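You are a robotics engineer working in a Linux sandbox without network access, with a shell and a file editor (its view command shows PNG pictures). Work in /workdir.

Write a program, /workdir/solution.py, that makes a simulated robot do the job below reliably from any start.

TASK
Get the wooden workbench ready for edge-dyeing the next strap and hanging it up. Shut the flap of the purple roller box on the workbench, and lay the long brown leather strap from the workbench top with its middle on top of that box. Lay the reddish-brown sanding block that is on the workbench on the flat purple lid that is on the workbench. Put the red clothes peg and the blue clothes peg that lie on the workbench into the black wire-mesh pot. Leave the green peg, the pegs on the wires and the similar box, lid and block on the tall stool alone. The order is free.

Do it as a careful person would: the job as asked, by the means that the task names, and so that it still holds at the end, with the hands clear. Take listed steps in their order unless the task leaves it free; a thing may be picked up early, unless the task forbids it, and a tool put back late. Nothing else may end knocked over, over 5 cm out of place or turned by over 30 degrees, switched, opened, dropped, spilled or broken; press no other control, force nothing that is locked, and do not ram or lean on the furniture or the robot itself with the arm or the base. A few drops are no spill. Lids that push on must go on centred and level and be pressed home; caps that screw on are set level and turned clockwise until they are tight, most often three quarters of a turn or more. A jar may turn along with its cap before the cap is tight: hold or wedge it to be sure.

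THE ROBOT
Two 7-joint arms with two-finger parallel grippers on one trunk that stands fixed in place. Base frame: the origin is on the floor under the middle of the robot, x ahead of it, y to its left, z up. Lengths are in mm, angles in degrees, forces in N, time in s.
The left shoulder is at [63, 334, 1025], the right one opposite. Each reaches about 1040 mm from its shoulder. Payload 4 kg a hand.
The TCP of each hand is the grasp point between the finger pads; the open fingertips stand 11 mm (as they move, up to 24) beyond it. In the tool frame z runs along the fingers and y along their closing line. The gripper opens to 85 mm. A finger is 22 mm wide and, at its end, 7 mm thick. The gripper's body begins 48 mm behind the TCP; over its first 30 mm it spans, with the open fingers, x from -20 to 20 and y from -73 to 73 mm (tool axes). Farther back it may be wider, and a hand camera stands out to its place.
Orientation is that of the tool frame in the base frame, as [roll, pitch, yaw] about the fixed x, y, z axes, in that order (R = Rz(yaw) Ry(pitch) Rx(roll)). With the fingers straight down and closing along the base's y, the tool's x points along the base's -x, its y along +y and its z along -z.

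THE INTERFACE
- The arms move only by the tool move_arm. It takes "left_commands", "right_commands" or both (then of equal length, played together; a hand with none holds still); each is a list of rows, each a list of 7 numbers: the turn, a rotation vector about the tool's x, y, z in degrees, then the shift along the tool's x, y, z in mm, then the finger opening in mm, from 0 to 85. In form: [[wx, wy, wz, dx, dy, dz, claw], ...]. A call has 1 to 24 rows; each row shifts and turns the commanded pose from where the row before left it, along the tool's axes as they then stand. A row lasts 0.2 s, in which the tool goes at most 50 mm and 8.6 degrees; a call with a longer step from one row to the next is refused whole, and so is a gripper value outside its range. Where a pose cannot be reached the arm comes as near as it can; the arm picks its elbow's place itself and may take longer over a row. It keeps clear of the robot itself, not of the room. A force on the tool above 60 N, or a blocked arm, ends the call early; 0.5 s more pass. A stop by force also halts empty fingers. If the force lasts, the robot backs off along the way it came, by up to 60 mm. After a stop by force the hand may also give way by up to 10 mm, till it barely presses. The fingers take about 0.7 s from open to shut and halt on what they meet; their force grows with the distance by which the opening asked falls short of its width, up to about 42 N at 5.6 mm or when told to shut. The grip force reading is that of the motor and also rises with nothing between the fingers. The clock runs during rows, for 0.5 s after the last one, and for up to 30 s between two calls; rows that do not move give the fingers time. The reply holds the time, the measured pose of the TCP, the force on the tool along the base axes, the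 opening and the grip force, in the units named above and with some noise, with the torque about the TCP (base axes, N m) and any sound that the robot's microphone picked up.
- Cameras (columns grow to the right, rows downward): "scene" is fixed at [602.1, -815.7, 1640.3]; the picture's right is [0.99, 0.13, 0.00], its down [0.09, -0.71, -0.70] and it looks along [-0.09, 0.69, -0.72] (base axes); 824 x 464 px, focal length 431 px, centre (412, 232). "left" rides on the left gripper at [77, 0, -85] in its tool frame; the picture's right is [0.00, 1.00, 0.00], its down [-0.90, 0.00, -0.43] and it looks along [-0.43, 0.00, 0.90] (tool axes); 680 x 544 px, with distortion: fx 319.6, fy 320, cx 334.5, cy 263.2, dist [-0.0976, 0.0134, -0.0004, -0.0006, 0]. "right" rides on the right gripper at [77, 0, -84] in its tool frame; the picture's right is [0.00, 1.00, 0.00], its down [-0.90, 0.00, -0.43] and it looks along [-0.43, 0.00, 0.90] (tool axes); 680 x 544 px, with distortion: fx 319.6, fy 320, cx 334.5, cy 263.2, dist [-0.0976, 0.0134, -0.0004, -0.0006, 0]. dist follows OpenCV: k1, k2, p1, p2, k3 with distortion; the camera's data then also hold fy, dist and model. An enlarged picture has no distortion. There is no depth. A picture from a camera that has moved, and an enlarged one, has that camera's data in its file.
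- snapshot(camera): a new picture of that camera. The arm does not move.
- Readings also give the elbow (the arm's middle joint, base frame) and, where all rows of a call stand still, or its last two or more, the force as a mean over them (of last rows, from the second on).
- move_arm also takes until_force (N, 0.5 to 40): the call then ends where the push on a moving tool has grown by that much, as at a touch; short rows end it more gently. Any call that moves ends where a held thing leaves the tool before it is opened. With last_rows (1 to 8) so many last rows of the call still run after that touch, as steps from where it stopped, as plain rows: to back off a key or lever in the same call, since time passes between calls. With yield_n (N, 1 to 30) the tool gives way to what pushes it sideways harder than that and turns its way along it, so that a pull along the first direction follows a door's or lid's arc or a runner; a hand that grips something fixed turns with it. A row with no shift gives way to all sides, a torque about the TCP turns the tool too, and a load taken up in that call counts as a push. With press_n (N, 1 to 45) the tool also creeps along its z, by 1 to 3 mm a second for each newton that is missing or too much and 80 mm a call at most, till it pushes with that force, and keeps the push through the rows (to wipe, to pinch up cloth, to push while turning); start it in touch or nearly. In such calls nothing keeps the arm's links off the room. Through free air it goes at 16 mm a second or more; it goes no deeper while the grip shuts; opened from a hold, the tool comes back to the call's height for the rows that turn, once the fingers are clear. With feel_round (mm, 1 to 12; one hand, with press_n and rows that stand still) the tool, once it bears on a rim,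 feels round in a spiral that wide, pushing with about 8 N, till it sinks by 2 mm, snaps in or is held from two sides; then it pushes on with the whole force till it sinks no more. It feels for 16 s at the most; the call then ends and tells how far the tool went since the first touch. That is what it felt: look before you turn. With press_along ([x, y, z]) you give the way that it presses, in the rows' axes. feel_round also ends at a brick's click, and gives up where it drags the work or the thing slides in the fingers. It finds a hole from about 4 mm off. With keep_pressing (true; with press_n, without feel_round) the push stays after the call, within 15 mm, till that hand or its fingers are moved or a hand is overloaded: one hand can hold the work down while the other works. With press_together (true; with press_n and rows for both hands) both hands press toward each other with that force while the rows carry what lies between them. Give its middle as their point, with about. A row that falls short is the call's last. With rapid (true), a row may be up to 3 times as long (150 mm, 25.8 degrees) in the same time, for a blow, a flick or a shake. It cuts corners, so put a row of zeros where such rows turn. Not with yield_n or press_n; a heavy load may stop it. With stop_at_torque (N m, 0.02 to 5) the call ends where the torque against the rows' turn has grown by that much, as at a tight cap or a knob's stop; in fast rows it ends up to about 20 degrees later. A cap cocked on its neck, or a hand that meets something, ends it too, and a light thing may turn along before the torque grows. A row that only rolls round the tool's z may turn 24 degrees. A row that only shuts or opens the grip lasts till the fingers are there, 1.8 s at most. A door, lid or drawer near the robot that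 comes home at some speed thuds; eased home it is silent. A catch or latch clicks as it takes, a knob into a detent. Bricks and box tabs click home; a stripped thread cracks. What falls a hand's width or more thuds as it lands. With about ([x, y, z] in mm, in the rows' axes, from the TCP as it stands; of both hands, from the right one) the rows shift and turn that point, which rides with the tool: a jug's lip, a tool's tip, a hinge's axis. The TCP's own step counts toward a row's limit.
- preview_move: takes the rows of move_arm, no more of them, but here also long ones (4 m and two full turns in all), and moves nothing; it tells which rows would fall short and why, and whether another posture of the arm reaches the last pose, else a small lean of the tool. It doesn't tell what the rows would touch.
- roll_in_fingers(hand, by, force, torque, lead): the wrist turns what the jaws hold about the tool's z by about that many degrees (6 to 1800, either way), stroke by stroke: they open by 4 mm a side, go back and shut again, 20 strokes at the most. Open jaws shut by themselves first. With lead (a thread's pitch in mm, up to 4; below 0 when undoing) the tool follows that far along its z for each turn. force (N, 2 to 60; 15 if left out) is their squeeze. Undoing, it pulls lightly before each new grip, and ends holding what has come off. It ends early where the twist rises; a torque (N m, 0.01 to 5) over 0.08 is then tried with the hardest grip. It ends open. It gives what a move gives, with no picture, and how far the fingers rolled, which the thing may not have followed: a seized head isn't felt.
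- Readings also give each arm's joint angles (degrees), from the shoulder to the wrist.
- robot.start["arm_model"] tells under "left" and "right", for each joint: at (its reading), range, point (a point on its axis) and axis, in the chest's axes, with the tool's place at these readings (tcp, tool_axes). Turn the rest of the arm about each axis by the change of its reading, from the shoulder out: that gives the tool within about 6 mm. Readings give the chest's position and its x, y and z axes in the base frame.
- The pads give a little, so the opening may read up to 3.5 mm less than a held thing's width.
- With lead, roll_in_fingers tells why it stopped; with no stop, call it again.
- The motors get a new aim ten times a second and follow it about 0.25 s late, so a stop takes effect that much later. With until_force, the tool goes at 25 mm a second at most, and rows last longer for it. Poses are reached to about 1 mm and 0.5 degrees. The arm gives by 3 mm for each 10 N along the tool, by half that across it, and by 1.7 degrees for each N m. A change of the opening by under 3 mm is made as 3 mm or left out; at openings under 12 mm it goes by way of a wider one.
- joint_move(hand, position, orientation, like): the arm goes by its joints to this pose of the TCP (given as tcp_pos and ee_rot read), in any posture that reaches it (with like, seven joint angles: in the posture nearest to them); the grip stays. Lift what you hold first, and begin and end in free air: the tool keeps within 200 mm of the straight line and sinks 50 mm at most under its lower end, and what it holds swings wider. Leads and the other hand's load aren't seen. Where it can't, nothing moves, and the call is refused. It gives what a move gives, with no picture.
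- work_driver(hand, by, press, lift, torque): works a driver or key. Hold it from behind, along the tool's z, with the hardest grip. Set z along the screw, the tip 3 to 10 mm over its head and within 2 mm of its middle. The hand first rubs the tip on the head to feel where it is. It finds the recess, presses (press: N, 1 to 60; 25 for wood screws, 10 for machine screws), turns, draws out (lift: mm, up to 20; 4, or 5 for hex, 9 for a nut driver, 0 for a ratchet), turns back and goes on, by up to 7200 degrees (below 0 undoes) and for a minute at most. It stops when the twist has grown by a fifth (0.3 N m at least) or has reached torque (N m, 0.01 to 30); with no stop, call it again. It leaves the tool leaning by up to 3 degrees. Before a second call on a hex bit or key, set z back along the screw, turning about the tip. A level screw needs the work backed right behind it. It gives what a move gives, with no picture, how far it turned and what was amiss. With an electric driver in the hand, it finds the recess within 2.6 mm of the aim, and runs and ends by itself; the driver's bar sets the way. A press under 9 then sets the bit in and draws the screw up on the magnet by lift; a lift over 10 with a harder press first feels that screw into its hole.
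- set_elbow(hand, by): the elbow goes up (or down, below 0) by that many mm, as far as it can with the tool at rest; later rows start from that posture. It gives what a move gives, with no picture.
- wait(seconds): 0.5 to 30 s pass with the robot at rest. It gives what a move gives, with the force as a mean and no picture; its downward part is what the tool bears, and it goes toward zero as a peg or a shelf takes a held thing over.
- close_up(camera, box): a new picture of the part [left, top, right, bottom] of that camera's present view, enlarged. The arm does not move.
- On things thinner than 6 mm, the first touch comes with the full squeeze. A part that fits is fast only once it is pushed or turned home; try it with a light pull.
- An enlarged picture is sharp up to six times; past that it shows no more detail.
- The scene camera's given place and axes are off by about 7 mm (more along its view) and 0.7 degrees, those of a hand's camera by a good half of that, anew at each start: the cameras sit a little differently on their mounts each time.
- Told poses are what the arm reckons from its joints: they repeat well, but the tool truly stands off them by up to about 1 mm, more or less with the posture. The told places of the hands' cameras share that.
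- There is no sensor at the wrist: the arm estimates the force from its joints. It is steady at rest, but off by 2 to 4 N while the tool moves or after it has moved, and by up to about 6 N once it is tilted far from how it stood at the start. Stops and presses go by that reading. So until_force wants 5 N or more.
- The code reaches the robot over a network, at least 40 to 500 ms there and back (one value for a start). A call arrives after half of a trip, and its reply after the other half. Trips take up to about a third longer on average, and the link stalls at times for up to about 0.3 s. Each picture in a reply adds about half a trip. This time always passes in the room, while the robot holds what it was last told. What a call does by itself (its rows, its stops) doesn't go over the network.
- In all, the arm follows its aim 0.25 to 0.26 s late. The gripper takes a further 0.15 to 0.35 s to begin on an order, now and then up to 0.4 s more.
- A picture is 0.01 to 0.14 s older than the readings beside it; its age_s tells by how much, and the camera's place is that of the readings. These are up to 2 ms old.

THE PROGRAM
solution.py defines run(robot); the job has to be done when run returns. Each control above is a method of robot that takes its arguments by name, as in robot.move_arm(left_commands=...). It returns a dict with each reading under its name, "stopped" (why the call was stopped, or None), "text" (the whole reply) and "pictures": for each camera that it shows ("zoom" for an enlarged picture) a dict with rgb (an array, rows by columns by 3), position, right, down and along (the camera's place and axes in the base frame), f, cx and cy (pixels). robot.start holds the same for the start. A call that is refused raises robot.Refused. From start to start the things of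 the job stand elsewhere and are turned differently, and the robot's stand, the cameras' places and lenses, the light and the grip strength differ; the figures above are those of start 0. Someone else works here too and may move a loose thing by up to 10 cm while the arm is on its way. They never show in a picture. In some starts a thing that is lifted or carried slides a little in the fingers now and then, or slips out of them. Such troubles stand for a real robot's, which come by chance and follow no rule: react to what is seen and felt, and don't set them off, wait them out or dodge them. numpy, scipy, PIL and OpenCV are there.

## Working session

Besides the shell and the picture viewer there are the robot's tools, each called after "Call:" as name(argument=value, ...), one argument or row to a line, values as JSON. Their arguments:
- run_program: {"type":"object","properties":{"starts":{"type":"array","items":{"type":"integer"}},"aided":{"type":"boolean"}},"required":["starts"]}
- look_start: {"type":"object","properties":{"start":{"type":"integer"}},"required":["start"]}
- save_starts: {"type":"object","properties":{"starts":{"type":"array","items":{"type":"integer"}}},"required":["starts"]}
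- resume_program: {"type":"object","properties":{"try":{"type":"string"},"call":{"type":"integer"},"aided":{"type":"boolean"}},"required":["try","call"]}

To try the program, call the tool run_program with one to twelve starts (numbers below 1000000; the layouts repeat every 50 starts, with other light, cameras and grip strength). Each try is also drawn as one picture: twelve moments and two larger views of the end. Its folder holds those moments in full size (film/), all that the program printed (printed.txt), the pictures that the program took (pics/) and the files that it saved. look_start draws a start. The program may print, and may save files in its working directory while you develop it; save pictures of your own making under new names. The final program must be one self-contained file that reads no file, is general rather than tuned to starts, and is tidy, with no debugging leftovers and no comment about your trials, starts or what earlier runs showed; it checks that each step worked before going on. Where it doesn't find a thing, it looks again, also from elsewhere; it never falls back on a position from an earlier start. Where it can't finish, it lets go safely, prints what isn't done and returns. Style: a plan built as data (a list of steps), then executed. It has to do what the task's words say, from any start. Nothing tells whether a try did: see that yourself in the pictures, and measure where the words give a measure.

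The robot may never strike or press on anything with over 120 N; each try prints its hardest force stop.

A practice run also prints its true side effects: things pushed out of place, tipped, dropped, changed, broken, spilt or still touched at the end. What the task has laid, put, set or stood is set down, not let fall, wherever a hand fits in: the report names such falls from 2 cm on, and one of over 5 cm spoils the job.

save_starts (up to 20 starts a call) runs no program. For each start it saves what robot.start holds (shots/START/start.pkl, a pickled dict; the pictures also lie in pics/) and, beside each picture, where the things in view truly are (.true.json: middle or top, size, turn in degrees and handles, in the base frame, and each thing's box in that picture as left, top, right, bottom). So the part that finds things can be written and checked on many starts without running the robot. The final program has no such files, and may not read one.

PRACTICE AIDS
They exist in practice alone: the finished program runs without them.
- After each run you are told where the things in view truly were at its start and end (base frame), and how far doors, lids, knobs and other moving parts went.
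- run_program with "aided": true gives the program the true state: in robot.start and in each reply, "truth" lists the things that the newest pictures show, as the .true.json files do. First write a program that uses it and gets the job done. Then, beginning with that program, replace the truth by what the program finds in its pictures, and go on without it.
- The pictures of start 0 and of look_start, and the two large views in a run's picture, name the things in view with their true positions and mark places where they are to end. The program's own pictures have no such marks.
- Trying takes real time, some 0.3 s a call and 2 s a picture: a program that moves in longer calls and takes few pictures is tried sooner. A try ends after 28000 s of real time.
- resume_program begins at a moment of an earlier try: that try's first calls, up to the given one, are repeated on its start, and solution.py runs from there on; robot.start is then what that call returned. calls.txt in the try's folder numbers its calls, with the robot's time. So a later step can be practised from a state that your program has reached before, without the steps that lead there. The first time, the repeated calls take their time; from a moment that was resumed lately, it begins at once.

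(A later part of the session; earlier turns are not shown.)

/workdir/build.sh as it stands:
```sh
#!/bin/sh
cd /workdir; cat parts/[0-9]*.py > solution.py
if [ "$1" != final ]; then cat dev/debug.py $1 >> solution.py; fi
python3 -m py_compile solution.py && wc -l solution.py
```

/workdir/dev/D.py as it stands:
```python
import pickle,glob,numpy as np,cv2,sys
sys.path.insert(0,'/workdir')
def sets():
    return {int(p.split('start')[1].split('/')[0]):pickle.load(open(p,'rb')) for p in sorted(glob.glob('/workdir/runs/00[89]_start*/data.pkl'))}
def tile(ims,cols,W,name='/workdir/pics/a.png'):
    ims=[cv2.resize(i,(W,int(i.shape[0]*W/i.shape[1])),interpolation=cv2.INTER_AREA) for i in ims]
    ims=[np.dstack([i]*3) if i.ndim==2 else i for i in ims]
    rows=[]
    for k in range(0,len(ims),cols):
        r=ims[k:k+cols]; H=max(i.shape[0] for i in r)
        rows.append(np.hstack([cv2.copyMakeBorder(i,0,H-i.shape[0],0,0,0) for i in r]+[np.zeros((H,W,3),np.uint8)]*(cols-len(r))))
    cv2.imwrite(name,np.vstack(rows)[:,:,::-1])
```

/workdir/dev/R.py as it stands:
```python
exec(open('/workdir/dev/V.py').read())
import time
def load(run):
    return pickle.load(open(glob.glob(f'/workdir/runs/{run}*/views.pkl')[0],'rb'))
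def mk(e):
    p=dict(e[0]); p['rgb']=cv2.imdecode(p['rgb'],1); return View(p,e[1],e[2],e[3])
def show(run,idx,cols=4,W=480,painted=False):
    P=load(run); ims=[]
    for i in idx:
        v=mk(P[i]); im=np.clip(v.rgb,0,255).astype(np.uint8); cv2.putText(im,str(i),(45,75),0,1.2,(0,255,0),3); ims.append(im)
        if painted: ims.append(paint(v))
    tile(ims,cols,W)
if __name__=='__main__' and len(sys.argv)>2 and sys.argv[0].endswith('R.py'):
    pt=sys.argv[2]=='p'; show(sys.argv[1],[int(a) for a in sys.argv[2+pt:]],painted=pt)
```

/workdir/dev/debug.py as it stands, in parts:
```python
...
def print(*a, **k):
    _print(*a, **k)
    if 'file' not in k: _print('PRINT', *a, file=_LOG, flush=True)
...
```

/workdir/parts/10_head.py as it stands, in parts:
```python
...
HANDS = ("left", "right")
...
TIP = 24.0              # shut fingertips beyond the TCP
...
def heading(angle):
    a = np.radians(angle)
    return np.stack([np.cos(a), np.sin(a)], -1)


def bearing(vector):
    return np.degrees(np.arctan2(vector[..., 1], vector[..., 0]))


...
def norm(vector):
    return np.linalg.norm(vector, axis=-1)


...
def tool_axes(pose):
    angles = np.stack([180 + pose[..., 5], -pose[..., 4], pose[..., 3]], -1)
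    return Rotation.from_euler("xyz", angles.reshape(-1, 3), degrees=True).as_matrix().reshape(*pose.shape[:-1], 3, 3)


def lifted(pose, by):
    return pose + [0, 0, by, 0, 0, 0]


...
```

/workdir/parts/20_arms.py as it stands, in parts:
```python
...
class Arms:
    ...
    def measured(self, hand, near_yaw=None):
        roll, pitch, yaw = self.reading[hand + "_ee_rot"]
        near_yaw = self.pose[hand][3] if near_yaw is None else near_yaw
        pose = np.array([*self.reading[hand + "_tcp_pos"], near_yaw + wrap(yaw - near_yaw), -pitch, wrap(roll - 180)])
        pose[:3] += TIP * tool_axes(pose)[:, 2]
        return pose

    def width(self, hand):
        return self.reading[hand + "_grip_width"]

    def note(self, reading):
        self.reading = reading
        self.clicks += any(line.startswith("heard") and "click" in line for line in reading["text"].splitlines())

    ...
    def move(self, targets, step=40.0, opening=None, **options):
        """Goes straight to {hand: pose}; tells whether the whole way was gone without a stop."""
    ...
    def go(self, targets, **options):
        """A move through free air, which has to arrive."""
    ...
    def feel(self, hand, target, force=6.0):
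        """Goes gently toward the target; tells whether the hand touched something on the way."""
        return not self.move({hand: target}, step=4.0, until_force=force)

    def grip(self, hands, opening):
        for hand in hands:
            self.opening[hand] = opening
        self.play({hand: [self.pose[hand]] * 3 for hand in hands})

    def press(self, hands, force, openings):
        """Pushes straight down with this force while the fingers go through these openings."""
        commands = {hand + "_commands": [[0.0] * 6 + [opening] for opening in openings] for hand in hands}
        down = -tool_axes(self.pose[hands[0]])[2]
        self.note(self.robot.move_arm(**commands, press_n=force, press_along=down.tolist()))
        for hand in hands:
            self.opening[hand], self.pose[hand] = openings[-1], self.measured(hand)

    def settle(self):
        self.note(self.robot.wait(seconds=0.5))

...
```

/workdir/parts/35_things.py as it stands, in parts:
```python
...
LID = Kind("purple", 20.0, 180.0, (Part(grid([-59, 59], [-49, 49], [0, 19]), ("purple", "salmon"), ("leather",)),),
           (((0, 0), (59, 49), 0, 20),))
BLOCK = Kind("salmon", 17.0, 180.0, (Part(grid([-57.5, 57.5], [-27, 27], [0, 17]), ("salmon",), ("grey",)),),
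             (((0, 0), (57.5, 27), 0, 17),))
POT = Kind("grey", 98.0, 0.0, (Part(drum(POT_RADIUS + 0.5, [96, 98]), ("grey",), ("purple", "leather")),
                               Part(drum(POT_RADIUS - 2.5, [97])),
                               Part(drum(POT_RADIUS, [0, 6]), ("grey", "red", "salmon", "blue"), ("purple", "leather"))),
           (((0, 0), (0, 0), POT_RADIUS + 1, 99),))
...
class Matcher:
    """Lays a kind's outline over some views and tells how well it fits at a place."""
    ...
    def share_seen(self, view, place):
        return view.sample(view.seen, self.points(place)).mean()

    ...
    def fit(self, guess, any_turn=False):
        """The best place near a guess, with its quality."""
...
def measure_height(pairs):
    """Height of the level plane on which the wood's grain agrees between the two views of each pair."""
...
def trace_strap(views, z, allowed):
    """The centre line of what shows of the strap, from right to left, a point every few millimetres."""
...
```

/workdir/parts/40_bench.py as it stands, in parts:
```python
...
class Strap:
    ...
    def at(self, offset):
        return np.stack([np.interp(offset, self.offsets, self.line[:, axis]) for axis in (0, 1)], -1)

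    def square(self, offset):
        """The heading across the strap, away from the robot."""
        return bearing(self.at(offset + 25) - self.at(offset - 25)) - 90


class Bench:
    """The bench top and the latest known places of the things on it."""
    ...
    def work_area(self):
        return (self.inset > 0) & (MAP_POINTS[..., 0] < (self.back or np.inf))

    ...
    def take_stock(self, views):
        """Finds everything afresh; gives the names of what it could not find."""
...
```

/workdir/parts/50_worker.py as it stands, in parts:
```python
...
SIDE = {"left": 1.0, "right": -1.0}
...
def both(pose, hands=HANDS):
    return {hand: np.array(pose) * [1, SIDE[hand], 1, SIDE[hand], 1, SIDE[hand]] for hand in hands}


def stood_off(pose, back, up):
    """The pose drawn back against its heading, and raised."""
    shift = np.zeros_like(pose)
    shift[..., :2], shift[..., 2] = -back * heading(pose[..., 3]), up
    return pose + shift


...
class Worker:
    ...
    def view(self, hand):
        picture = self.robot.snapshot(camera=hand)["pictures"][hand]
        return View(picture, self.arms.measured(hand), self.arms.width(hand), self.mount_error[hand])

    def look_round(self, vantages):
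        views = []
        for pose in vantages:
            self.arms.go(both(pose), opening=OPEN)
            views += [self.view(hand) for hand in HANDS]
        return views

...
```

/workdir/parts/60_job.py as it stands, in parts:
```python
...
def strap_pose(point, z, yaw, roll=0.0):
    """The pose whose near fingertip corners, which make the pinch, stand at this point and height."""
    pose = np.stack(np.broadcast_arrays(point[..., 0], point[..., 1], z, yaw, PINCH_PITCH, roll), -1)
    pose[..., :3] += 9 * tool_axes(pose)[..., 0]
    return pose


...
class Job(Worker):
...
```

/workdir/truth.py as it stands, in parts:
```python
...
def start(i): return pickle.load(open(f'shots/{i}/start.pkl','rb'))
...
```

Call:
resume_program(
  try="011_start8",
  call=129,
)

```text
start 8: the program ran to its end; ended at 224 s after 1 calls; force stops 0; side effects: none; picture: runs/012_start8/film.png
truly, at the start (base frame, mm): sanding block middle [755.0, 532.0, 808.0], turned -176.0 degrees; roller box lid middle [618.0, 294.0, 810.0], turned -79.0 degrees; clothes peg middle [790.0, -179.0, 806.0], turned -44.0 degrees; pen pot middle [714.0, -34.0, 849.0], turned -98.0 degrees; clothes peg middle [790.0, -299.0, 806.0], turned -44.0 degrees; roller box flap middle [824.0, 204.0, 858.0], turned to 115.0 degrees (shut 0.0, open 115.0); 19 mm leather strap middle [886.0, 85.0, 801.0], its own corners [[870.0, -71.0, 801.0], [904.0, -355.0, 801.0], [904.0, 525.0, 801.0], [885.0, 525.0, 801.0]], 100% lying open; roller box middle [807.0, 141.0, 816.0], turned -99.0 degrees
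truly, at the end (base frame, mm): sanding block middle [621.0, 294.0, 828.0], turned 100.0 degrees; roller box lid middle [618.0, 294.0, 810.0], turned -79.0 degrees; clothes peg middle [724.0, -33.0, 817.0], turned -160.0 degrees; pen pot middle [714.0, -34.0, 849.0], turned -98.0 degrees; clothes peg middle [703.0, -39.0, 810.0], turned -159.0 degrees; roller box flap middle [819.0, 163.0, 831.0], turned to -0.0 degrees (shut 0.0, open 115.0); 19 mm leather strap middle [886.0, 85.0, 801.0], its own corners [[870.0, -71.0, 801.0], [904.0, -355.0, 801.0], [904.0, 525.0, 801.0], [885.0, 525.0, 801.0]], 100% lying open; roller box middle [808.0, 140.0, 816.0], turned -99.0 degrees; leather offcut middle [890.0, -450.0, 801.0], its own corners [[920.0, -471.0, 801.0], [926.0, -453.0, 801.0], [860.0, -429.0, 801.0], [854.0, -447.0, 801.0]], 100% lying open; batch card middle [990.0, 460.0, 800.0], its own corners [[952.0, 524.0, 800.0], [952.0, 396.0, 800.0], [1028.0, 396.0, 800.0], [1028.0, 523.0, 800.0]], 100% lying open; sponge middle [990.0, -200.0, 816.0]; peg tray middle [995.0, 630.0, 812.0], turned 0.0 degrees; peg jaw middle [995.0, 660.0, 810.0], turned to -0.0 degrees (shut 0.0, open 27.0); rubber stamp middle [1075.0, 350.0, 839.0], turned 90.0 degrees; clothes peg middle [996.0, 665.0, 810.0], turned -100.0 degrees; desk fan middle [1135.0, -380.0, 999.0], turned 0.0 degrees
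truly, parts that move: roller box flap turns from 0 (shut) to 115 (open) degrees: 115 at the start, -0 to 115 on the way, -0 at the end; dye roller turns from 0 (shut) to 360 (open) degrees: -0 at the start, -0.1 to -0 on the way, -0.1 at the end; peg jaw turns from 0 (shut) to 27 (open) degrees: -0 at the start, -0 to -0 on the way, -0 at the end; peg jaw turns from 0 (shut) to 27 (open) degrees: -0 at the start, -0 to -0 on the way, -0 at the end; peg jaw turns from 0 (shut) to 27 (open) degrees: -0 at the start, -0 to -0 on the way, -0 at the end; desk fan vanes turns from 0 (shut) to 180 (open) degrees: 0 at the start, 0 to 0 on the way, 0 at the end; peg jaw turns from 0 (shut) to 27 (open) degrees: -0 at the start, -0 to -0 on the way, -0 at the end; peg jaw turns from 0 (shut) to 27 (open) degrees: -0 at the start, -0 to -0 on the way, -0 at the end
time_s: 222.5
left_tcp_pos: [820.6, 462.3, 983.8]
left_ee_rot: [179.8, -23.7, 0.4]
left_ft_force: [0.0, -1.8, -0.9]
left_wrist_torque: [0.18, -0.03, 0.16]
left_grip_width: 40.0
left_grip_force: 0.0
left_joint angles: [-175.6, -68.7, -86.3, 37.8, -93.0, 89.3, 33.3]
left_elbow: [452.1, 288.1, 1171.2]
left hand out of reach, approached as far as the arm can: row 6 (row 6: joint 1 at its end (1 is at the shoulder); short by 6.0 mm and 0.0 degrees)
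right_tcp_pos: [825.8, -320.6, 981.0]
right_ee_rot: [180.0, -23.7, 2.5]
right_ft_force: [-1.6, -0.2, 0.5]
right_wrist_torque: [0.0, -0.25, 0.03]
right_grip_width: 40.9
right_grip_force: 0.1
right_joint angles: [-9.5, 54.4, -31.6, 42.1, 29.1, 64.7, -9.6]
right_elbow: [395.1, -391.9, 1272.1]
left joints allow a turn about the tool's z of: [140.0, -200.0]
right joints allow a turn about the tool's z of: [180.0, -190.0]
chest position: [-0.2, -0.2, 102
left [830.2 462.3 961.8   0.4  23.7  -0.2] 728.2854877925695 333.5001453957655 [  59.8  329.8 1025. ] 34.550794207986655 7.537276244320651
right [ 835.4 -320.2  959.     2.5   23.7    0. ] 728.1402327443741 333.5003231016084 [  59.8 -330.2 1025. ] 43.2114327813639 21.18701036186735
time_s: 223.9
left_tcp_pos: [821.3, 461.8, 982.5]
left_ee_rot: [179.8, -23.7, 0.4]
left_ft_force: [0.4, -1.1, 0.5]
left_wrist_torque: [0.19, 0.02, 0.05]
left_grip_width: 84.9
left_grip_force: 0.0
left_joint angles: [-175.6, -68.8, -86.4, 37.7, -93.0, 89.2, 33.2]
left_elbow: [453.1, 288.0, 1171.1]
left hand out of reach, approached as far as the arm can: row 1 (row 1: joint 1 at its end (1 is at the shoulder); short by 21.0 mm and 0.0 degrees)
right_tcp_pos: [825.0, -321.4, 981.0]
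right_ee_rot: [180.0, -23.7, 2.5]
right_ft_force: [-2.3, 0.8, 0.0]
right_wrist_torque: [-0.09, -0.28, 0.03]
right_grip_width: 40.9
right_grip_force: 0.0
right_joint angles: [-9.6, 54.3, -31.6, 42.4, 29.0, 64.6, -9.6]
right_elbow: [394.0, -393.0, 1273.0]
left joints allow a turn about the tool's z of: [140.0, -200.0]
chest position: [-0.2, -0.2, 1025.0]
chest axes: [[1.0, 0.0, 0.0], [0.0, 1.0, 0.0], [0.0, 0.0, 1.0]]
```

```bash
cd /workdir && cat dev/V.py; python3 - <<'E'
import pickle,glob,numpy as np
for f in sorted(glob.glob('shots/*/start.pkl'),key=lambda f:int(f.split('/')[1])):
    s=pickle.load(open(f,'rb'))
    print(f.split('/')[1],*[f"{np.array(s[h+'_joint angles']).astype(int).tolist()} {np.array(s[h+'_tcp_pos']).astype(int).tolist()}" for h in('left','right')])
print(s['arm_model']['left']['range'])
E
grep -h try_hand runs/01[01]*/log.txt
python3 - <<'E'
import pickle
P=pickle.load(open('/workdir/runs/011_start0/views.pkl','rb'))
for t in P[20][5]: print(t)
E
```

```text
import sys,glob,json; sys.path.insert(0,'/workdir/dev')
from D import *
for f in sorted(glob.glob('/workdir/parts/[1-4]*.py')): exec(compile(open(f).read(),f,'exec'))
np.set_printoptions(precision=1,suppress=True,linewidth=200)
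def pose_of(tcp,rot):
    p=np.array([*tcp,rot[2],-rot[1],wrap(rot[0]-180)]); p[:3]+=TIP*tool_axes(p)[:,2]; return p
def view(x,m=np.zeros(3)): return View(x['pic'],pose_of(x['tcp'],x['rot']),x['width'],m)
PAL=dict(wood=(90,70,30),grey=(150,150,150),purple=(255,0,255),salmon=(255,160,120),leather=(255,255,0),red=(255,0,0),blue=(0,80,255))
def paint(v):
    o=np.zeros(v.rgb.shape,np.float32)
    for n in PAL:
        c=v.colours[n][...,None]; o=o*(1-c)+c*PAL[n]
    o[v.seen==0]=v.rgb[v.seen==0]*[0.6,1.6,0.6]
    return np.clip(o,0,255).astype(np.uint8)
0 [37, 10, 0, 73, 0, 96, 142] [364, 93, 1165] [26, -1, -1, 81, 0, 99, 152] [323, -191, 1189]
1 [-22, 5, 27, 74, -2, 100, -130] [301, 582, 1190] [0, 18, -38, 80, 11, 85, 142] [437, -142, 1088]
2 [13, 19, -24, 71, 7, 90, 144] [445, 114, 1119] [-52, 22, -92, 86, 22, 93, 140] [383, -254, 1131]
3 [0, 4, -16, 82, 1, 93, 164] [389, 243, 1152] [30, 6, -4, 75, 0, 97, 144] [355, -123, 1174]
4 [-20, 16, -57, 73, 13, 97, 145] [415, 195, 1161] [30, 1, 0, 76, 0, 102, 150] [335, -171, 1201]
5 [38, 10, 1, 70, 0, 99, 142] [364, 95, 1180] [-45, 21, -86, 86, 21, 92, 140] [392, -239, 1124]
6 [-13, 4, 30, 79, -2, 96, -136] [326, 556, 1167] [29, 0, 0, 79, 0, 100, 151] [330, -179, 1193]
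7 [5, 16, -28, 72, 7, 93, 147] [435, 148, 1139] [-17, 18, -55, 81, 14, 88, 142] [423, -178, 1110]
8 [-39, 4, 13, 79, -1, 96, -126] [275, 602, 1169] [14, 20, -24, 70, 8, 90, 142] [447, -103, 1113]
9 [-31, 4, 8, 84, 0, 91, -139] [331, 550, 1141] [-40, 19, -81, 81, 19, 94, 142] [399, -227, 1141]
10 [29, 5, -4, 73, 0, 101, 146] [348, 140, 1194] [27, 2, -3, 75, 0, 102, 149] [337, -166, 1203]
11 [-16, 23, 31, 71, -12, 88, -134] [446, 603, 1088] [30, 0, 2, 75, 0, 104, 151] [326, -186, 1214]
12 [14, 20, -23, 75, 7, 85, 143] [446, 107, 1089] [-44, 15, -75, 88, 14, 87, 148] [391, -240, 1112]
13 [12, 18, -23, 77, 7, 85, 145] [443, 124, 1088] [119, -36, 76, 87, 36, 100, 140] [425, -337, 1119]
14 [-41, 4, -1, 83, 0, 91, -140] [326, 551, 1145] [-23, 12, -54, 74, 10, 98, 151] [405, -216, 1173]
15 [-18, 12, -47, 82, 9, 89, 151] [410, 206, 1125] [14, 20, -23, 71, 8, 89, 143] [447, -107, 1111]
16 [7, 12, -19, 77, 3, 91, 153] [423, 178, 1136] [32, 7, -3, 72, 0, 99, 144] [357, -116, 1184]
17 [33, 9, -5, 70, 1, 99, 142] [363, 99, 1181] [54, -2, 25, 77, 1, 104, 151] [320, -197, 1216]
18 [-22, 5, 30, 74, -2, 101, -127] [292, 591, 1194] [37, 10, 0, 71, 0, 98, 142] [364, -92, 1173]
19 [-9, 15, -43, 84, 10, 84, 146] [424, 177, 1089] [-19, 18, -56, 85, 15, 84, 142] [421, -185, 1089]
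[[-175.0, 175.0], [-126.0, 126.0], [-175.0, 175.0], [2.0, 145.0], [-175.0, 175.0], [-117.0, 117.0], [-175.0, 175.0]]
try_hand left height 800.0 (seen 799.0) mount [0.7 0.  0.3]
try_hand right height 799.8 (seen 799.0) mount [ 1.1 -2.   0.5]
try_hand left height 800.2 (seen 798.0) mount [2.8 4.3 1.4]
try_hand right height 799.9 (seen 798.0) mount [ 7.9 -1.6  3.8]
try_hand left height 800.3 (seen 801.5) mount [ 0.4 -0.4  0.2]
try_hand right height 799.8 (seen 801.5) mount [-3.9 -3.6 -1.9]
try_hand left height 800.6 (seen 796.0) mount [2.8 0.4 1.4]
try_hand right height 799.8 (seen 796.0) mount [ 3.6 -3.6  1.7]
try_hand left height 799.9 (seen 798.5) mount [1.1 0.  0.5]
try_hand right height 801.5 (seen 798.5) mount [-0.7 -4.8 -0.3]
{'name': 'sanding block', 'centre': [716.0, 500.0, 808.0], 'size': [115.0, 54.0, 17.0], 'yaw': 73.0, 'tilt': 0, 'foot_top_z': [800.0, 817.0]}
{'name': 'roller box lid', 'centre': [682.0, 200.0, 810.0], 'size': [118.0, 98.0, 20.0], 'yaw': -177.0, 'tilt': 0, 'foot_top_z': [800.0, 820.0]}
{'name': 'clothes peg', 'centre': [690.0, -179.0, 806.0], 'size': [13.0, 27.0, 62.0], 'yaw': -44.0, 'tilt': 90, 'foot_top_z': [800.0, 813.0]}
{'name': 'pen pot', 'centre': [643.0, -476.0, 849.0], 'size': [80.0, 80.0, 98.0], 'yaw': 48.0, 'tilt': 0, 'foot_top_z': [800.0, 898.0]}
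{'name': 'clothes peg', 'centre': [640.0, -468.0, 948.0], 'size': [13.0, 27.0, 62.0], 'yaw': -139.0, 'tilt': 90, 'foot_top_z': [941.0, 955.0]}
{'name': 'roller box flap', 'centre': [591.0, -88.0, 831.0], 'moves': 'turns', 'axis': [0.94, 0.34, 0.0], 'pivot': [608.0, -113.0, 831.0], 'now': -0.0, 'shut_open': [0.0, 115.0]}
{'name': '19 mm leather strap', 'centre': [786.0, 85.0, 801.0], 'corners': [[804.0, 525.0, 801.0], [785.0, 525.0, 801.0], [785.0, -355.0, 801.0], [804.0, -355.0, 801.0]], 'top_z': 801.0, 'own_corners': [[770.0, -71.0, 801.0], [804.0, -355.0, 801.0], [804.0, 525.0, 801.0], [785.0, 525.0, 801.0]], 'lies_open': 1.0}
{'name': 'roller box', 'centre': [590.0, -63.0, 816.0], 'size': [112.0, 92.0, 32.0], 'yaw': 110.0, 'tilt': 0, 'foot_top_z': [800.0, 832.0]}
{'name': 'peg jaw', 'centre': [646.0, -469.0, 948.0], 'moves': 'turns', 'axis': [0.0, 0.0, 1.0], 'pivot': [641.0, -469.0, 948.0], 'now': -0.0, 'shut_open': [0.0, 27.0]}
{'name': 'leather offcut', 'centre': [790.0, -450.0, 801.0], 'corners': [[760.0, -429.0, 801.0], [754.0, -447.0, 801.0], [820.0, -471.0, 801.0], [826.0, -453.0, 801.0]], 'top_z': 801.0, 'own_corners': [[820.0, -471.0, 801.0], [826.0, -453.0, 801.0], [760.0, -429.0, 801.0], [754.0, -447.0, 801.0]], 'lies_open': 1.0}
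{'name': 'leather offcut', 'centre': [930.0, -510.0, 801.0], 'corners': [[971.0, -489.0, 801.0], [884.0, -512.0, 801.0], [889.0, -531.0, 801.0], [976.0, -508.0, 801.0]], 'top_z': 801.0, 'own_corners': [[976.0, -508.0, 801.0], [971.0, -489.0, 801.0], [884.0, -512.0, 801.0], [889.0, -531.0, 801.0]], 'lies_open': 1.0}
{'name': 'peg jaw', 'centre': [695.0, -180.0, 806.0], 'moves': 'turns', 'axis': [0.0, 0.0, 1.0], 'pivot': [690.0, -180.0, 806.0], 'now': -0.0, 'shut_open': [0.0, 27.0]}
{'name': 'sponge', 'centre': [890.0, -200.0, 816.0], 'corners': [[868.0, -151.0, 803.0], [853.0, -239.0, 803.0], [912.0, -249.0, 817.0], [927.0, -161.0, 829.0]], 'top_z': 832.0}
{'name': 'desk fan', 'centre': [1035.0, -380.0, 999.0], 'size': [268.0, 220.0, 399.0], 'yaw': 0.0, 'tilt': 0, 'foot_top_z': [800.0, 1199.0], 'handles': [[1035.0, -385.0, 937.0]]}
{'name': 'desk fan vanes', 'centre': [1035.0, -422.0, 1065.0], 'moves': 'turns', 'axis': [0.0, 1.0, 0.0], 'pivot': [1035.0, -395.0, 1065.0], 'now': 0.0, 'shut_open': [0.0, 180.0]}
{'name': 'desk fan speed dial', 'centre': [1035.0, -450.0, 847.0], 'handles': [[1035.0, -450.0, 846.0]], 'moves': 'turns', 'axis': [0.0, 0.0, -1.0], 'pivot': [1035.0, -450.0, 836.0], 'now': 0.0, 'shut_open': [0.0, 120.0]}
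```

```bash
cd /workdir && cat > dev/cal.py <<'E'
exec(open('/workdir/dev/R.py').read())
from scipy.optimize import least_squares
import os
KN={'sanding block':BLOCK,'roller box lid':LID,'pen pot':POT}
def collect(run):
    f=f'/tmp/cal_{run}.pkl'
    if os.path.exists(f): return pickle.load(open(f,'rb'))
    P=load(run); out=[]
    for i,e in enumerate(P[:60]):
        if not e[5]: continue
        v=mk((e[0],e[1],e[2],np.zeros(3)))
        for t in e[5]:
            if t['name'] in KN and t['foot_top_z'][0]<822 and t['centre'][1]<700:
                k=KN[t['name']]; m=Matcher(k,[v],t['foot_top_z'][0]); g=np.array([*t['centre'][:2],t['yaw']])
                if m.share_seen(v,g)<0.9: continue
                pl,q=m.fit(g)
                if q>0.55: out.append((e[4],i,t['name'],v.pose,v.eye,g,pl,t['foot_top_z'][1] if k is not POT else 860,e[3]))
    pickle.dump(out,open(f,'wb')); return out
for run in sys.argv[1:]:
    O=collect(run)
    for h in HANDS:
        o=[x for x in O if x[0]==h]
        if len(o)<4: continue
        def res(p):
            r=[]
            for _,i,n,pose,eye,g,pl,z,_ in o:
                A=tool_axes(pose); d=np.append(pl[:2],z)-eye
                d=A@Rotation.from_rotvec(p[3:],degrees=True).apply(A.T@d); e=eye+A@p[:3]
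                r+=list((e+d*(z-e[2])/d[2])[:2]-g[:2])
            return np.r_[r,p[:3]/4,p[3:]/0.5]
        s=least_squares(res,np.zeros(6),loss='soft_l1')
        # what the fingertip calibration should have given
        cam=np.array([77,0,-108.5]); d=np.array([11,0,0])-cam
        eq=s.x[:3]+Rotation.from_rotvec(s.x[3:],degrees=True).apply(d)-d
        ax=np.array([-0.43,0,0.9]); eq=eq-d*(eq@ax)/(d@ax)
        print(run,h,len(o),'fit t',s.x[:3],'rot',np.round(s.x[3:],2).tolist(),'rms %.1f'%np.sqrt(np.mean(s.fun[:-6]**2)),'raw %.1f'%np.sqrt(np.mean(res(np.zeros(6))[:-6]**2)),'used %.1f'%np.sqrt(np.mean(res(np.r_[o[-1][8],0,0,0])[:-6]**2)),'should',eq,'got',o[-1][8])
E
time python3 dev/cal.py 010_start1 011_start0 011_start2 011_start8 011_start9
```

```text
010_start1 left 30 fit t [ 1.1 -1.3  1.8] rot [0.17, -0.58, -0.59] rms 1.0 raw 2.2 used 2.6 should [ 0.5 -1.   0.2] got [0.7 0.  0.3]
010_start1 right 6 fit t [-1.   0.  -0.4] rot [0.03, 0.13, 0.23] rms 0.6 raw 1.0 used 1.5 should [-0.7 -0.3 -0.3] got [ 1.1 -2.   0.5]
011_start0 left 23 fit t [ 7.   1.2 -2.7] rot [-0.33, -0.42, -0.83] rms 1.2 raw 4.9 used 2.5 should [3.3 2.8 1.6] got [2.8 4.3 1.4]
011_start0 right 10 fit t [-1.   0.1  8.9] rot [0.12, 0.3, 0.22] rms 0.7 raw 4.8 used 4.6 should [ 4.1 -0.4  2. ] got [ 7.9 -1.6  3.8]
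011_start2 left 25 fit t [ 3.2 -2.8 -0.2] rot [-0.23, -0.7, -0.13] rms 1.2 raw 2.0 used 2.1 should [ 1.  -2.2  0.5] got [ 0.4 -0.4  0.2]
011_start2 right 16 fit t [-5.8 -2.3  0.8] rot [0.24, -0.54, 0.09] rms 0.9 raw 6.8 used 3.7 should [-5.2 -2.9 -2.5] got [-3.9 -3.6 -1.9]
011_start8 left 21 fit t [ 8.1 -2.2 -1.4] rot [-0.21, -0.56, -0.9] rms 1.2 raw 3.4 used 2.0 should [ 4.5 -0.7  2.2] got [2.8 0.4 1.4]
011_start8 right 8 fit t [ 2.9 -1.5  0.7] rot [0.16, 0.1, -0.03] rms 0.4 raw 3.0 used 0.9 should [ 2.8 -1.7  1.3] got [ 3.6 -3.6  1.7]
011_start9 left 28 fit t [ 3.2 -0.6 -3.8] rot [-0.06, -0.13, -0.06] rms 1.5 raw 2.1 used 1.9 should [ 0.5 -0.4  0.2] got [1.1 0.  0.5]
011_start9 right 14 fit t [-0.8 -3.9 -0.8] rot [0.27, -0.73, -0.17] rms 1.8 raw 5.7 used 4.0 should [-2.5 -4.2 -1.2] got [-0.7 -4.8 -0.3]
real	0m11.368s
user	0m11.496s
sys	0m0.629s
```

```bash
cd /workdir && cat > /tmp/t.py <<'E'

def run(robot):
    job = Job(robot); a = job.arms
    for h in HANDS:
        p = both([600,330,1080,0,15,0])[h]; A = tool_axes(p)
        r = robot.joint_move(hand=h, position=(p[:3]-TIP*A[:,2]).tolist(), orientation=[180+p[5],-p[4],p[3]], like=[0,25,0,75,0,65,0])
        a.note(r); a.pose[h]=a.measured(h,0.0)
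        print(h, r['time_s'], r['stopped'], a.pose[h], r[h+'_joint angles'])
    job.mount_error={'left':np.array([3.3,2.8,1.6]),'right':np.array([4.1,-0.4,2.0])}
    views = job.look_round([[560,330,1070,0,20,0],[660,170,1070,0,22,0],[660,400,1070,0,22,0]])
    print('height', measure_height(list(zip(views[:2]*2, views[2:]))))
    job.bench = b = Bench(views, 800.0); print(b.take_stock(views))
    global PINCH_PITCH
    trials = [(dx,10,40,24) for dx in (0,4,-4,8,-8,-12)] + [(0,5,40,24),(0,18,40,24),(0,10,28,24),(0,10,55,24),(0,10,40,12),(0,10,40,33),(4,18,40,24),(-4,10,40,33)]
    for n,(dx,F,op,pitch) in enumerate(trials):
      for h in HANDS:
        PINCH_PITCH = pitch
        off = SIDE[h]*(390-20*(n%5))
        pose = strap_pose(b.strap.at(off), 802, b.strap.square(off))
        a.go({h: stood_off(pose,35,150)}, opening=op); a.go({h: stood_off(pose,35,70)})
        line = trace_strap([job.view(h)], 802, b.work_area())
        i = norm(line-b.strap.at(off)).argmin(); pt=line[i]
        yaw = bearing(line[min(i+10,len(line)-1)]-line[max(i-10,0)])-90
        pose = strap_pose(pt+(dx+2)*heading(yaw), 802, yaw)
        a.go({h: lifted(pose,12)}); a.feel(h, lifted(pose,-8)); p0=a.pose[h].copy()
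        a.press([h], F, [op]*2+[0.]*6); w0=a.width(h); p1=a.pose[h].copy()
        a.move({h: lifted(a.pose[h],25)}); a.settle(); w1=a.width(h); st=a.reading['stopped']
        job.view(h)
        a.move({h: lifted(a.pose[h],-22)}); a.grip([h],op); a.move({h: lifted(a.pose[h],120)})
        print(h[0], (dx,F,op,pitch), 'pt',pt,'drift',(p1-p0)[:3],'w %.1f %.1f'%(w0,w1))
    pickle.dump(_PICS, open('views.pkl', 'wb'))
E
./build.sh /tmp/t.py
```

```text
1465 solution.py
```

Call:
run_program(
  starts=[0],
)

```text
start 0: the program ran to its end; ended at 628 s after 347 calls; force stops 0; side effects: none; picture: runs/013_start0/film.png
truly, at the start (base frame, mm): sanding block middle [716.0, 500.0, 808.0], turned 73.0 degrees; roller box lid middle [682.0, 200.0, 810.0], turned -177.0 degrees; clothes peg middle [690.0, -179.0, 806.0], turned -44.0 degrees; pen pot middle [643.0, -476.0, 849.0], turned 48.0 degrees; clothes peg middle [690.0, -299.0, 806.0], turned -45.0 degrees; roller box flap middle [604.0, -126.0, 858.0], turned to 115.0 degrees (shut 0.0, open 115.0); 19 mm leather strap middle [786.0, 85.0, 801.0], its own corners [[770.0, -71.0, 801.0], [804.0, -355.0, 801.0], [804.0, 525.0, 801.0], [785.0, 525.0, 801.0]], 100% lying open; roller box middle [589.0, -63.0, 816.0], turned 110.0 degrees; dye roller middle [580.0, -42.0, 821.0], turned to -0.0 degrees (shut 0.0, open 360.0)
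truly, at the end (base frame, mm): sanding block middle [716.0, 500.0, 808.0], turned 73.0 degrees; roller box lid middle [682.0, 200.0, 810.0], turned -177.0 degrees; clothes peg middle [690.0, -179.0, 806.0], turned -44.0 degrees; pen pot middle [643.0, -476.0, 849.0], turned 48.0 degrees; clothes peg middle [690.0, -299.0, 806.0], turned -45.0 degrees; roller box flap middle [604.0, -126.0, 858.0], turned to 115.0 degrees (shut 0.0, open 115.0); 19 mm leather strap middle [795.0, 93.0, 802.0], its own corners [[766.0, -61.0, 801.0], [781.0, -344.0, 801.0], [849.0, 529.0, 801.0], [830.0, 531.0, 801.0]], 100% lying open; roller box middle [589.0, -63.0, 816.0], turned 110.0 degrees; peg jaw middle [695.0, -300.0, 806.0], turned to -0.0 degrees (shut 0.0, open 27.0); peg jaw middle [695.0, -180.0, 806.0], turned to -0.0 degrees (shut 0.0, open 27.0); batch card middle [904.0, 449.0, 800.0], its own corners [[880.0, 519.0, 800.0], [854.0, 394.0, 800.0], [928.0, 379.0, 800.0], [954.0, 503.0, 800.0]], 100% lying open; sponge middle [890.0, -200.0, 816.0]; rubber stamp middle [975.0, 350.0, 839.0], turned 90.0 degrees; buckle prong middle [1004.0, 494.0, 809.0], turned to -0.0 degrees (shut 0.0, open 170.0); buckle middle [1002.0, 494.0, 806.0], turned -14.0 degrees; leather offcut middle [790.0, -450.0, 801.0], its own corners [[820.0, -471.0, 801.0], [826.0, -453.0, 801.0], [760.0, -429.0, 801.0], [754.0, -447.0, 801.0]], 100% lying open
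truly, parts that move: roller box flap turns from 0 (shut) to 115 (open) degrees: 115 at the start, 115 to 115 on the way, 115 at the end; dye roller turns from 0 (shut) to 360 (open) degrees: -0 at the start, -0 to -0 on the way, -0 at the end; peg jaw turns from 0 (shut) to 27 (open) degrees: -0 at the start, -0 to -0 on the way, -0 at the end; peg jaw turns from 0 (shut) to 27 (open) degrees: -0 at the start, -0 to -0 on the way, -0 at the end; desk fan vanes turns from 0 (shut) to 180 (open) degrees: 0 at the start, 0 to 0 on the way, 0 at the end; peg jaw turns from 0 (shut) to 27 (open) degrees: -0 at the start, -0 to -0 on the way, -0 at the end; buckle prong turns from 0 (shut) to 170 (open) degrees: -0 at the start, -0 to -0 on the way, -0 at the end; buckle prong turns from 0 (shut) to 170 (open) degrees: -0 at the start, -0 to -0 on the way, -0 at the end
left 8.1 None [ 599.6  330.1 1079.8    0.1   14.8    0. ] [1.1, 19.5, 1.9, 74.0, -0.9, 71.7, 0.7]
right 16.7 None [ 599.9 -330.2 1079.9    0.    15.    -0.2] [-0.2, 19.4, -0.2, 74.2, 0.3, 71.4, 0.0]
height 798.5
[]
l (0, 10, 40, 24) pt [796.6 473.2] drift [ 1.9 -1.1  1.8] w 4.9 3.4
r (0, 10, 40, 24) pt [ 793.5 -306. ] drift [ 1.9 -0.2  1.6] w 3.0 2.7
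l (4, 10, 40, 24) pt [802.8 453.1] drift [ 2.1 -1.6  1.2] w 3.4 1.5
r (4, 10, 40, 24) pt [ 800.8 -286.1] drift [3.1 2.5 0.9] w 0.0 0.0
l (-4, 10, 40, 24) pt [809.7 433.2] drift [1.8 2.3 1.7] w 3.0 2.7
r (-4, 10, 40, 24) pt [ 812.2 -264.3] drift [2.  2.4 1.4] w 4.6 2.3
l (8, 10, 40, 24) pt [810.7 413.1] drift [ 2.  -3.3  1.1] w 0.0 0.0
r (8, 10, 40, 24) pt [ 815. -244.] drift [ 3.1 -3.4  1. ] w 0.0 0.0
l (-8, 10, 40, 24) pt [813.1 393.1] drift [ 1.6 -2.   1.3] w 3.4 1.5
r (-8, 10, 40, 24) pt [ 792.6 -226. ] drift [ 2.2 -1.6  1.2] w 3.4 1.9
l (-12, 10, 40, 24) pt [818.5 472.3] drift [ 1.2 -1.5  1.8] w 9.5 9.5
r (-12, 10, 40, 24) pt [ 790.4 -306.1] drift [1.2 1.3 1.4] w 0.0 0.0
l (0, 5, 40, 24) pt [811.7 452.2] drift [-0.2  0.6  1.3] w 0.4 0.4
r (0, 5, 40, 24) pt [ 797.1 -284.3] drift [-0.8  1.7  3.5] w 3.0 2.7
l (0, 18, 40, 24) pt [807.9 433. ] drift [3.6 6.  1.6] w 9.5 9.5
r (0, 18, 40, 24) pt [ 795.5 -266. ] drift [ 4.2 -2.1  1.1] w 4.6 0.0
l (0, 10, 28, 24) pt [813.9 412.7] drift [2.2 1.1 0.4] w 0.0 0.0
r (0, 10, 28, 24) pt [ 797.5 -246. ] drift [2.4 3.9 0.2] w 3.0 3.0
l (0, 10, 55, 24) pt [811.8 392.7] drift [ 2.4 -2.   4.5] w 3.4 3.0
r (0, 10, 55, 24) pt [ 784.1 -226.1] drift [ 3.8 -2.6  3.8] w 3.4 3.4
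l (0, 10, 40, 12) pt [823.7 471.9] drift [1.4 2.6 2. ] w 9.1 8.7
r (0, 10, 40, 12) pt [ 788.  -306.3] drift [1.8 0.6 1.4] w 4.2 3.4
l (0, 10, 40, 33) pt [824.1 450.7] drift [2.7 2.  1.5] w 4.6 1.5
r (0, 10, 40, 33) pt [ 802.1 -286. ] drift [ 3.2 -2.6  1.4] w 9.5 9.5
l (4, 18, 40, 24) pt [806.7 433.2] drift [ 4.7 -5.   1.4] w 1.9 1.9
r (4, 18, 40, 24) pt [ 813. -264.] drift [4.9 0.4 1.6] w 5.7 0.0
l (-4, 10, 40, 33) pt [821.4 410.5] drift [2.  0.9 2. ] w 1.9 1.9
r (-4, 10, 40, 33) pt [ 769.9 -244.6] drift [3.1 1.6 1.2] w 9.1 9.1
```

```bash
cd /workdir; python3 - <<'E'
exec(open('/workdir/dev/R.py').read())
P=load('013'); ims=[]
for k in range(28):
    e=P[7+2*k]; im=cv2.imdecode(e[0]['rgb'],1)[200:360,235:435]; im=cv2.resize(im,None,fx=1.2,fy=1.2); im=(255*(im/255.)**0.7).astype(np.uint8)
    cv2.putText(im,f'{k//2}{e[4][0]} w{e[2]:.1f}',(3,18),0,0.55,(0,255,0),2); ims.append(im)
tile(ims,6,240)
E
```

```text
(no output)
```

View /workdir/pics/a.png

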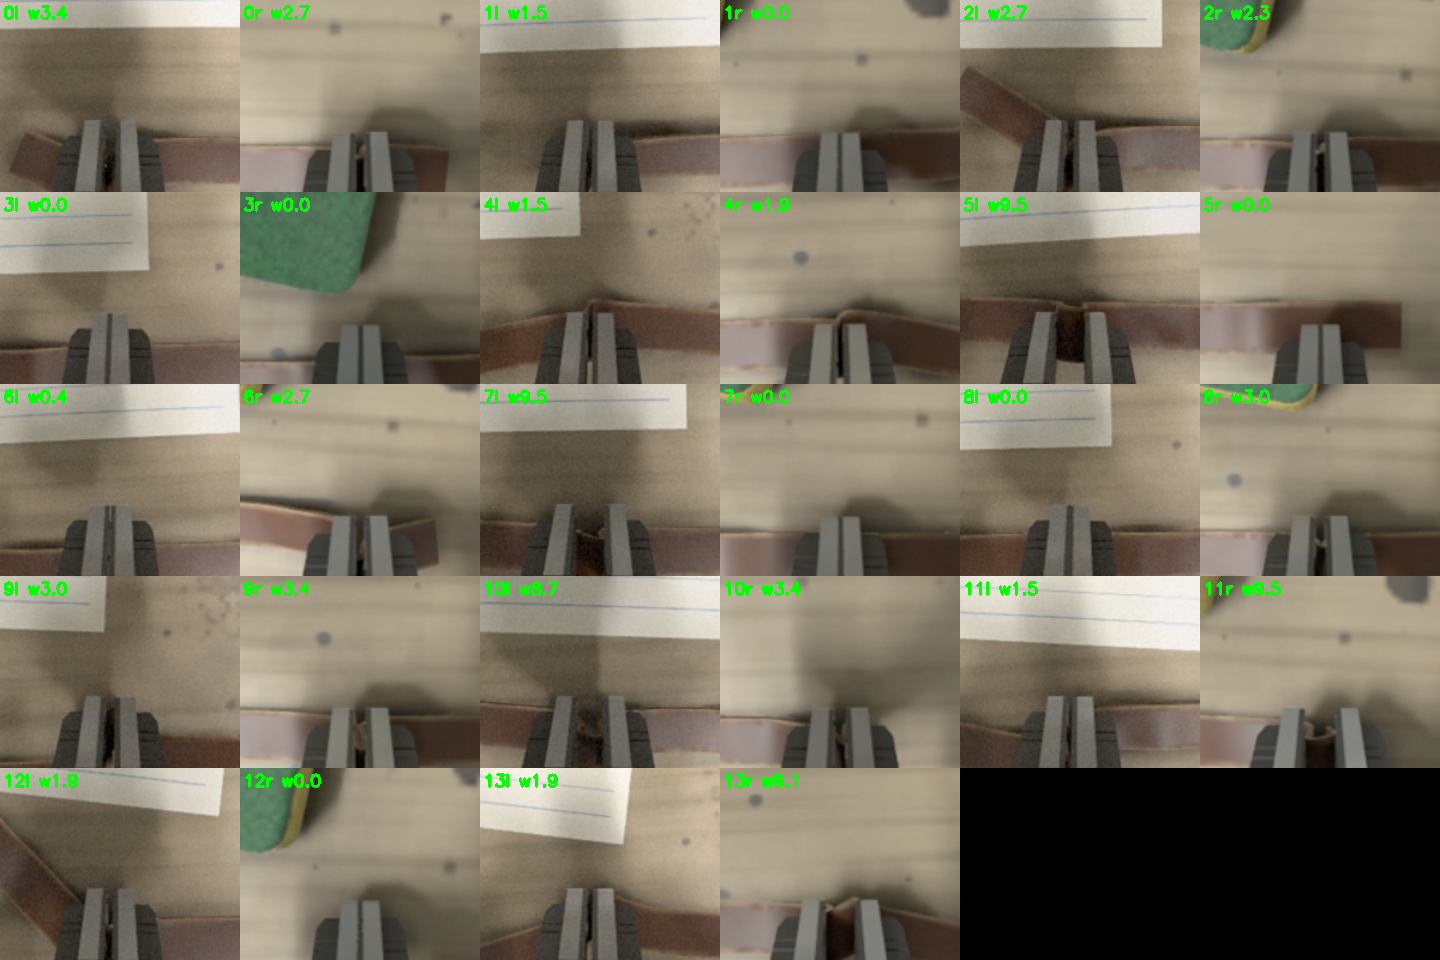

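```bash
cd /workdir && python3 - <<'E'
exec(open('/workdir/dev/R.py').read())
P=load('011_start9'); ims=[]
for k,e in enumerate(P[:50]):
    if e[4]=='right' and (e[1][2]<850 or 20<e[2]<30) and len(ims)<12:
        im=cv2.imdecode(e[0]['rgb'],1)[170:410,185:485]; im=cv2.resize(im,None,fx=1.2,fy=1.2); im=(255*(im/255.)**0.7).astype(np.uint8)
        cv2.putText(im,f'{k} w{e[2]:.1f} z{e[1][2]:.0f}',(3,18),0,0.55,(0,255,0),2); ims.append(im)
tile(ims,4,360)
E
```

```text
(no output)
```

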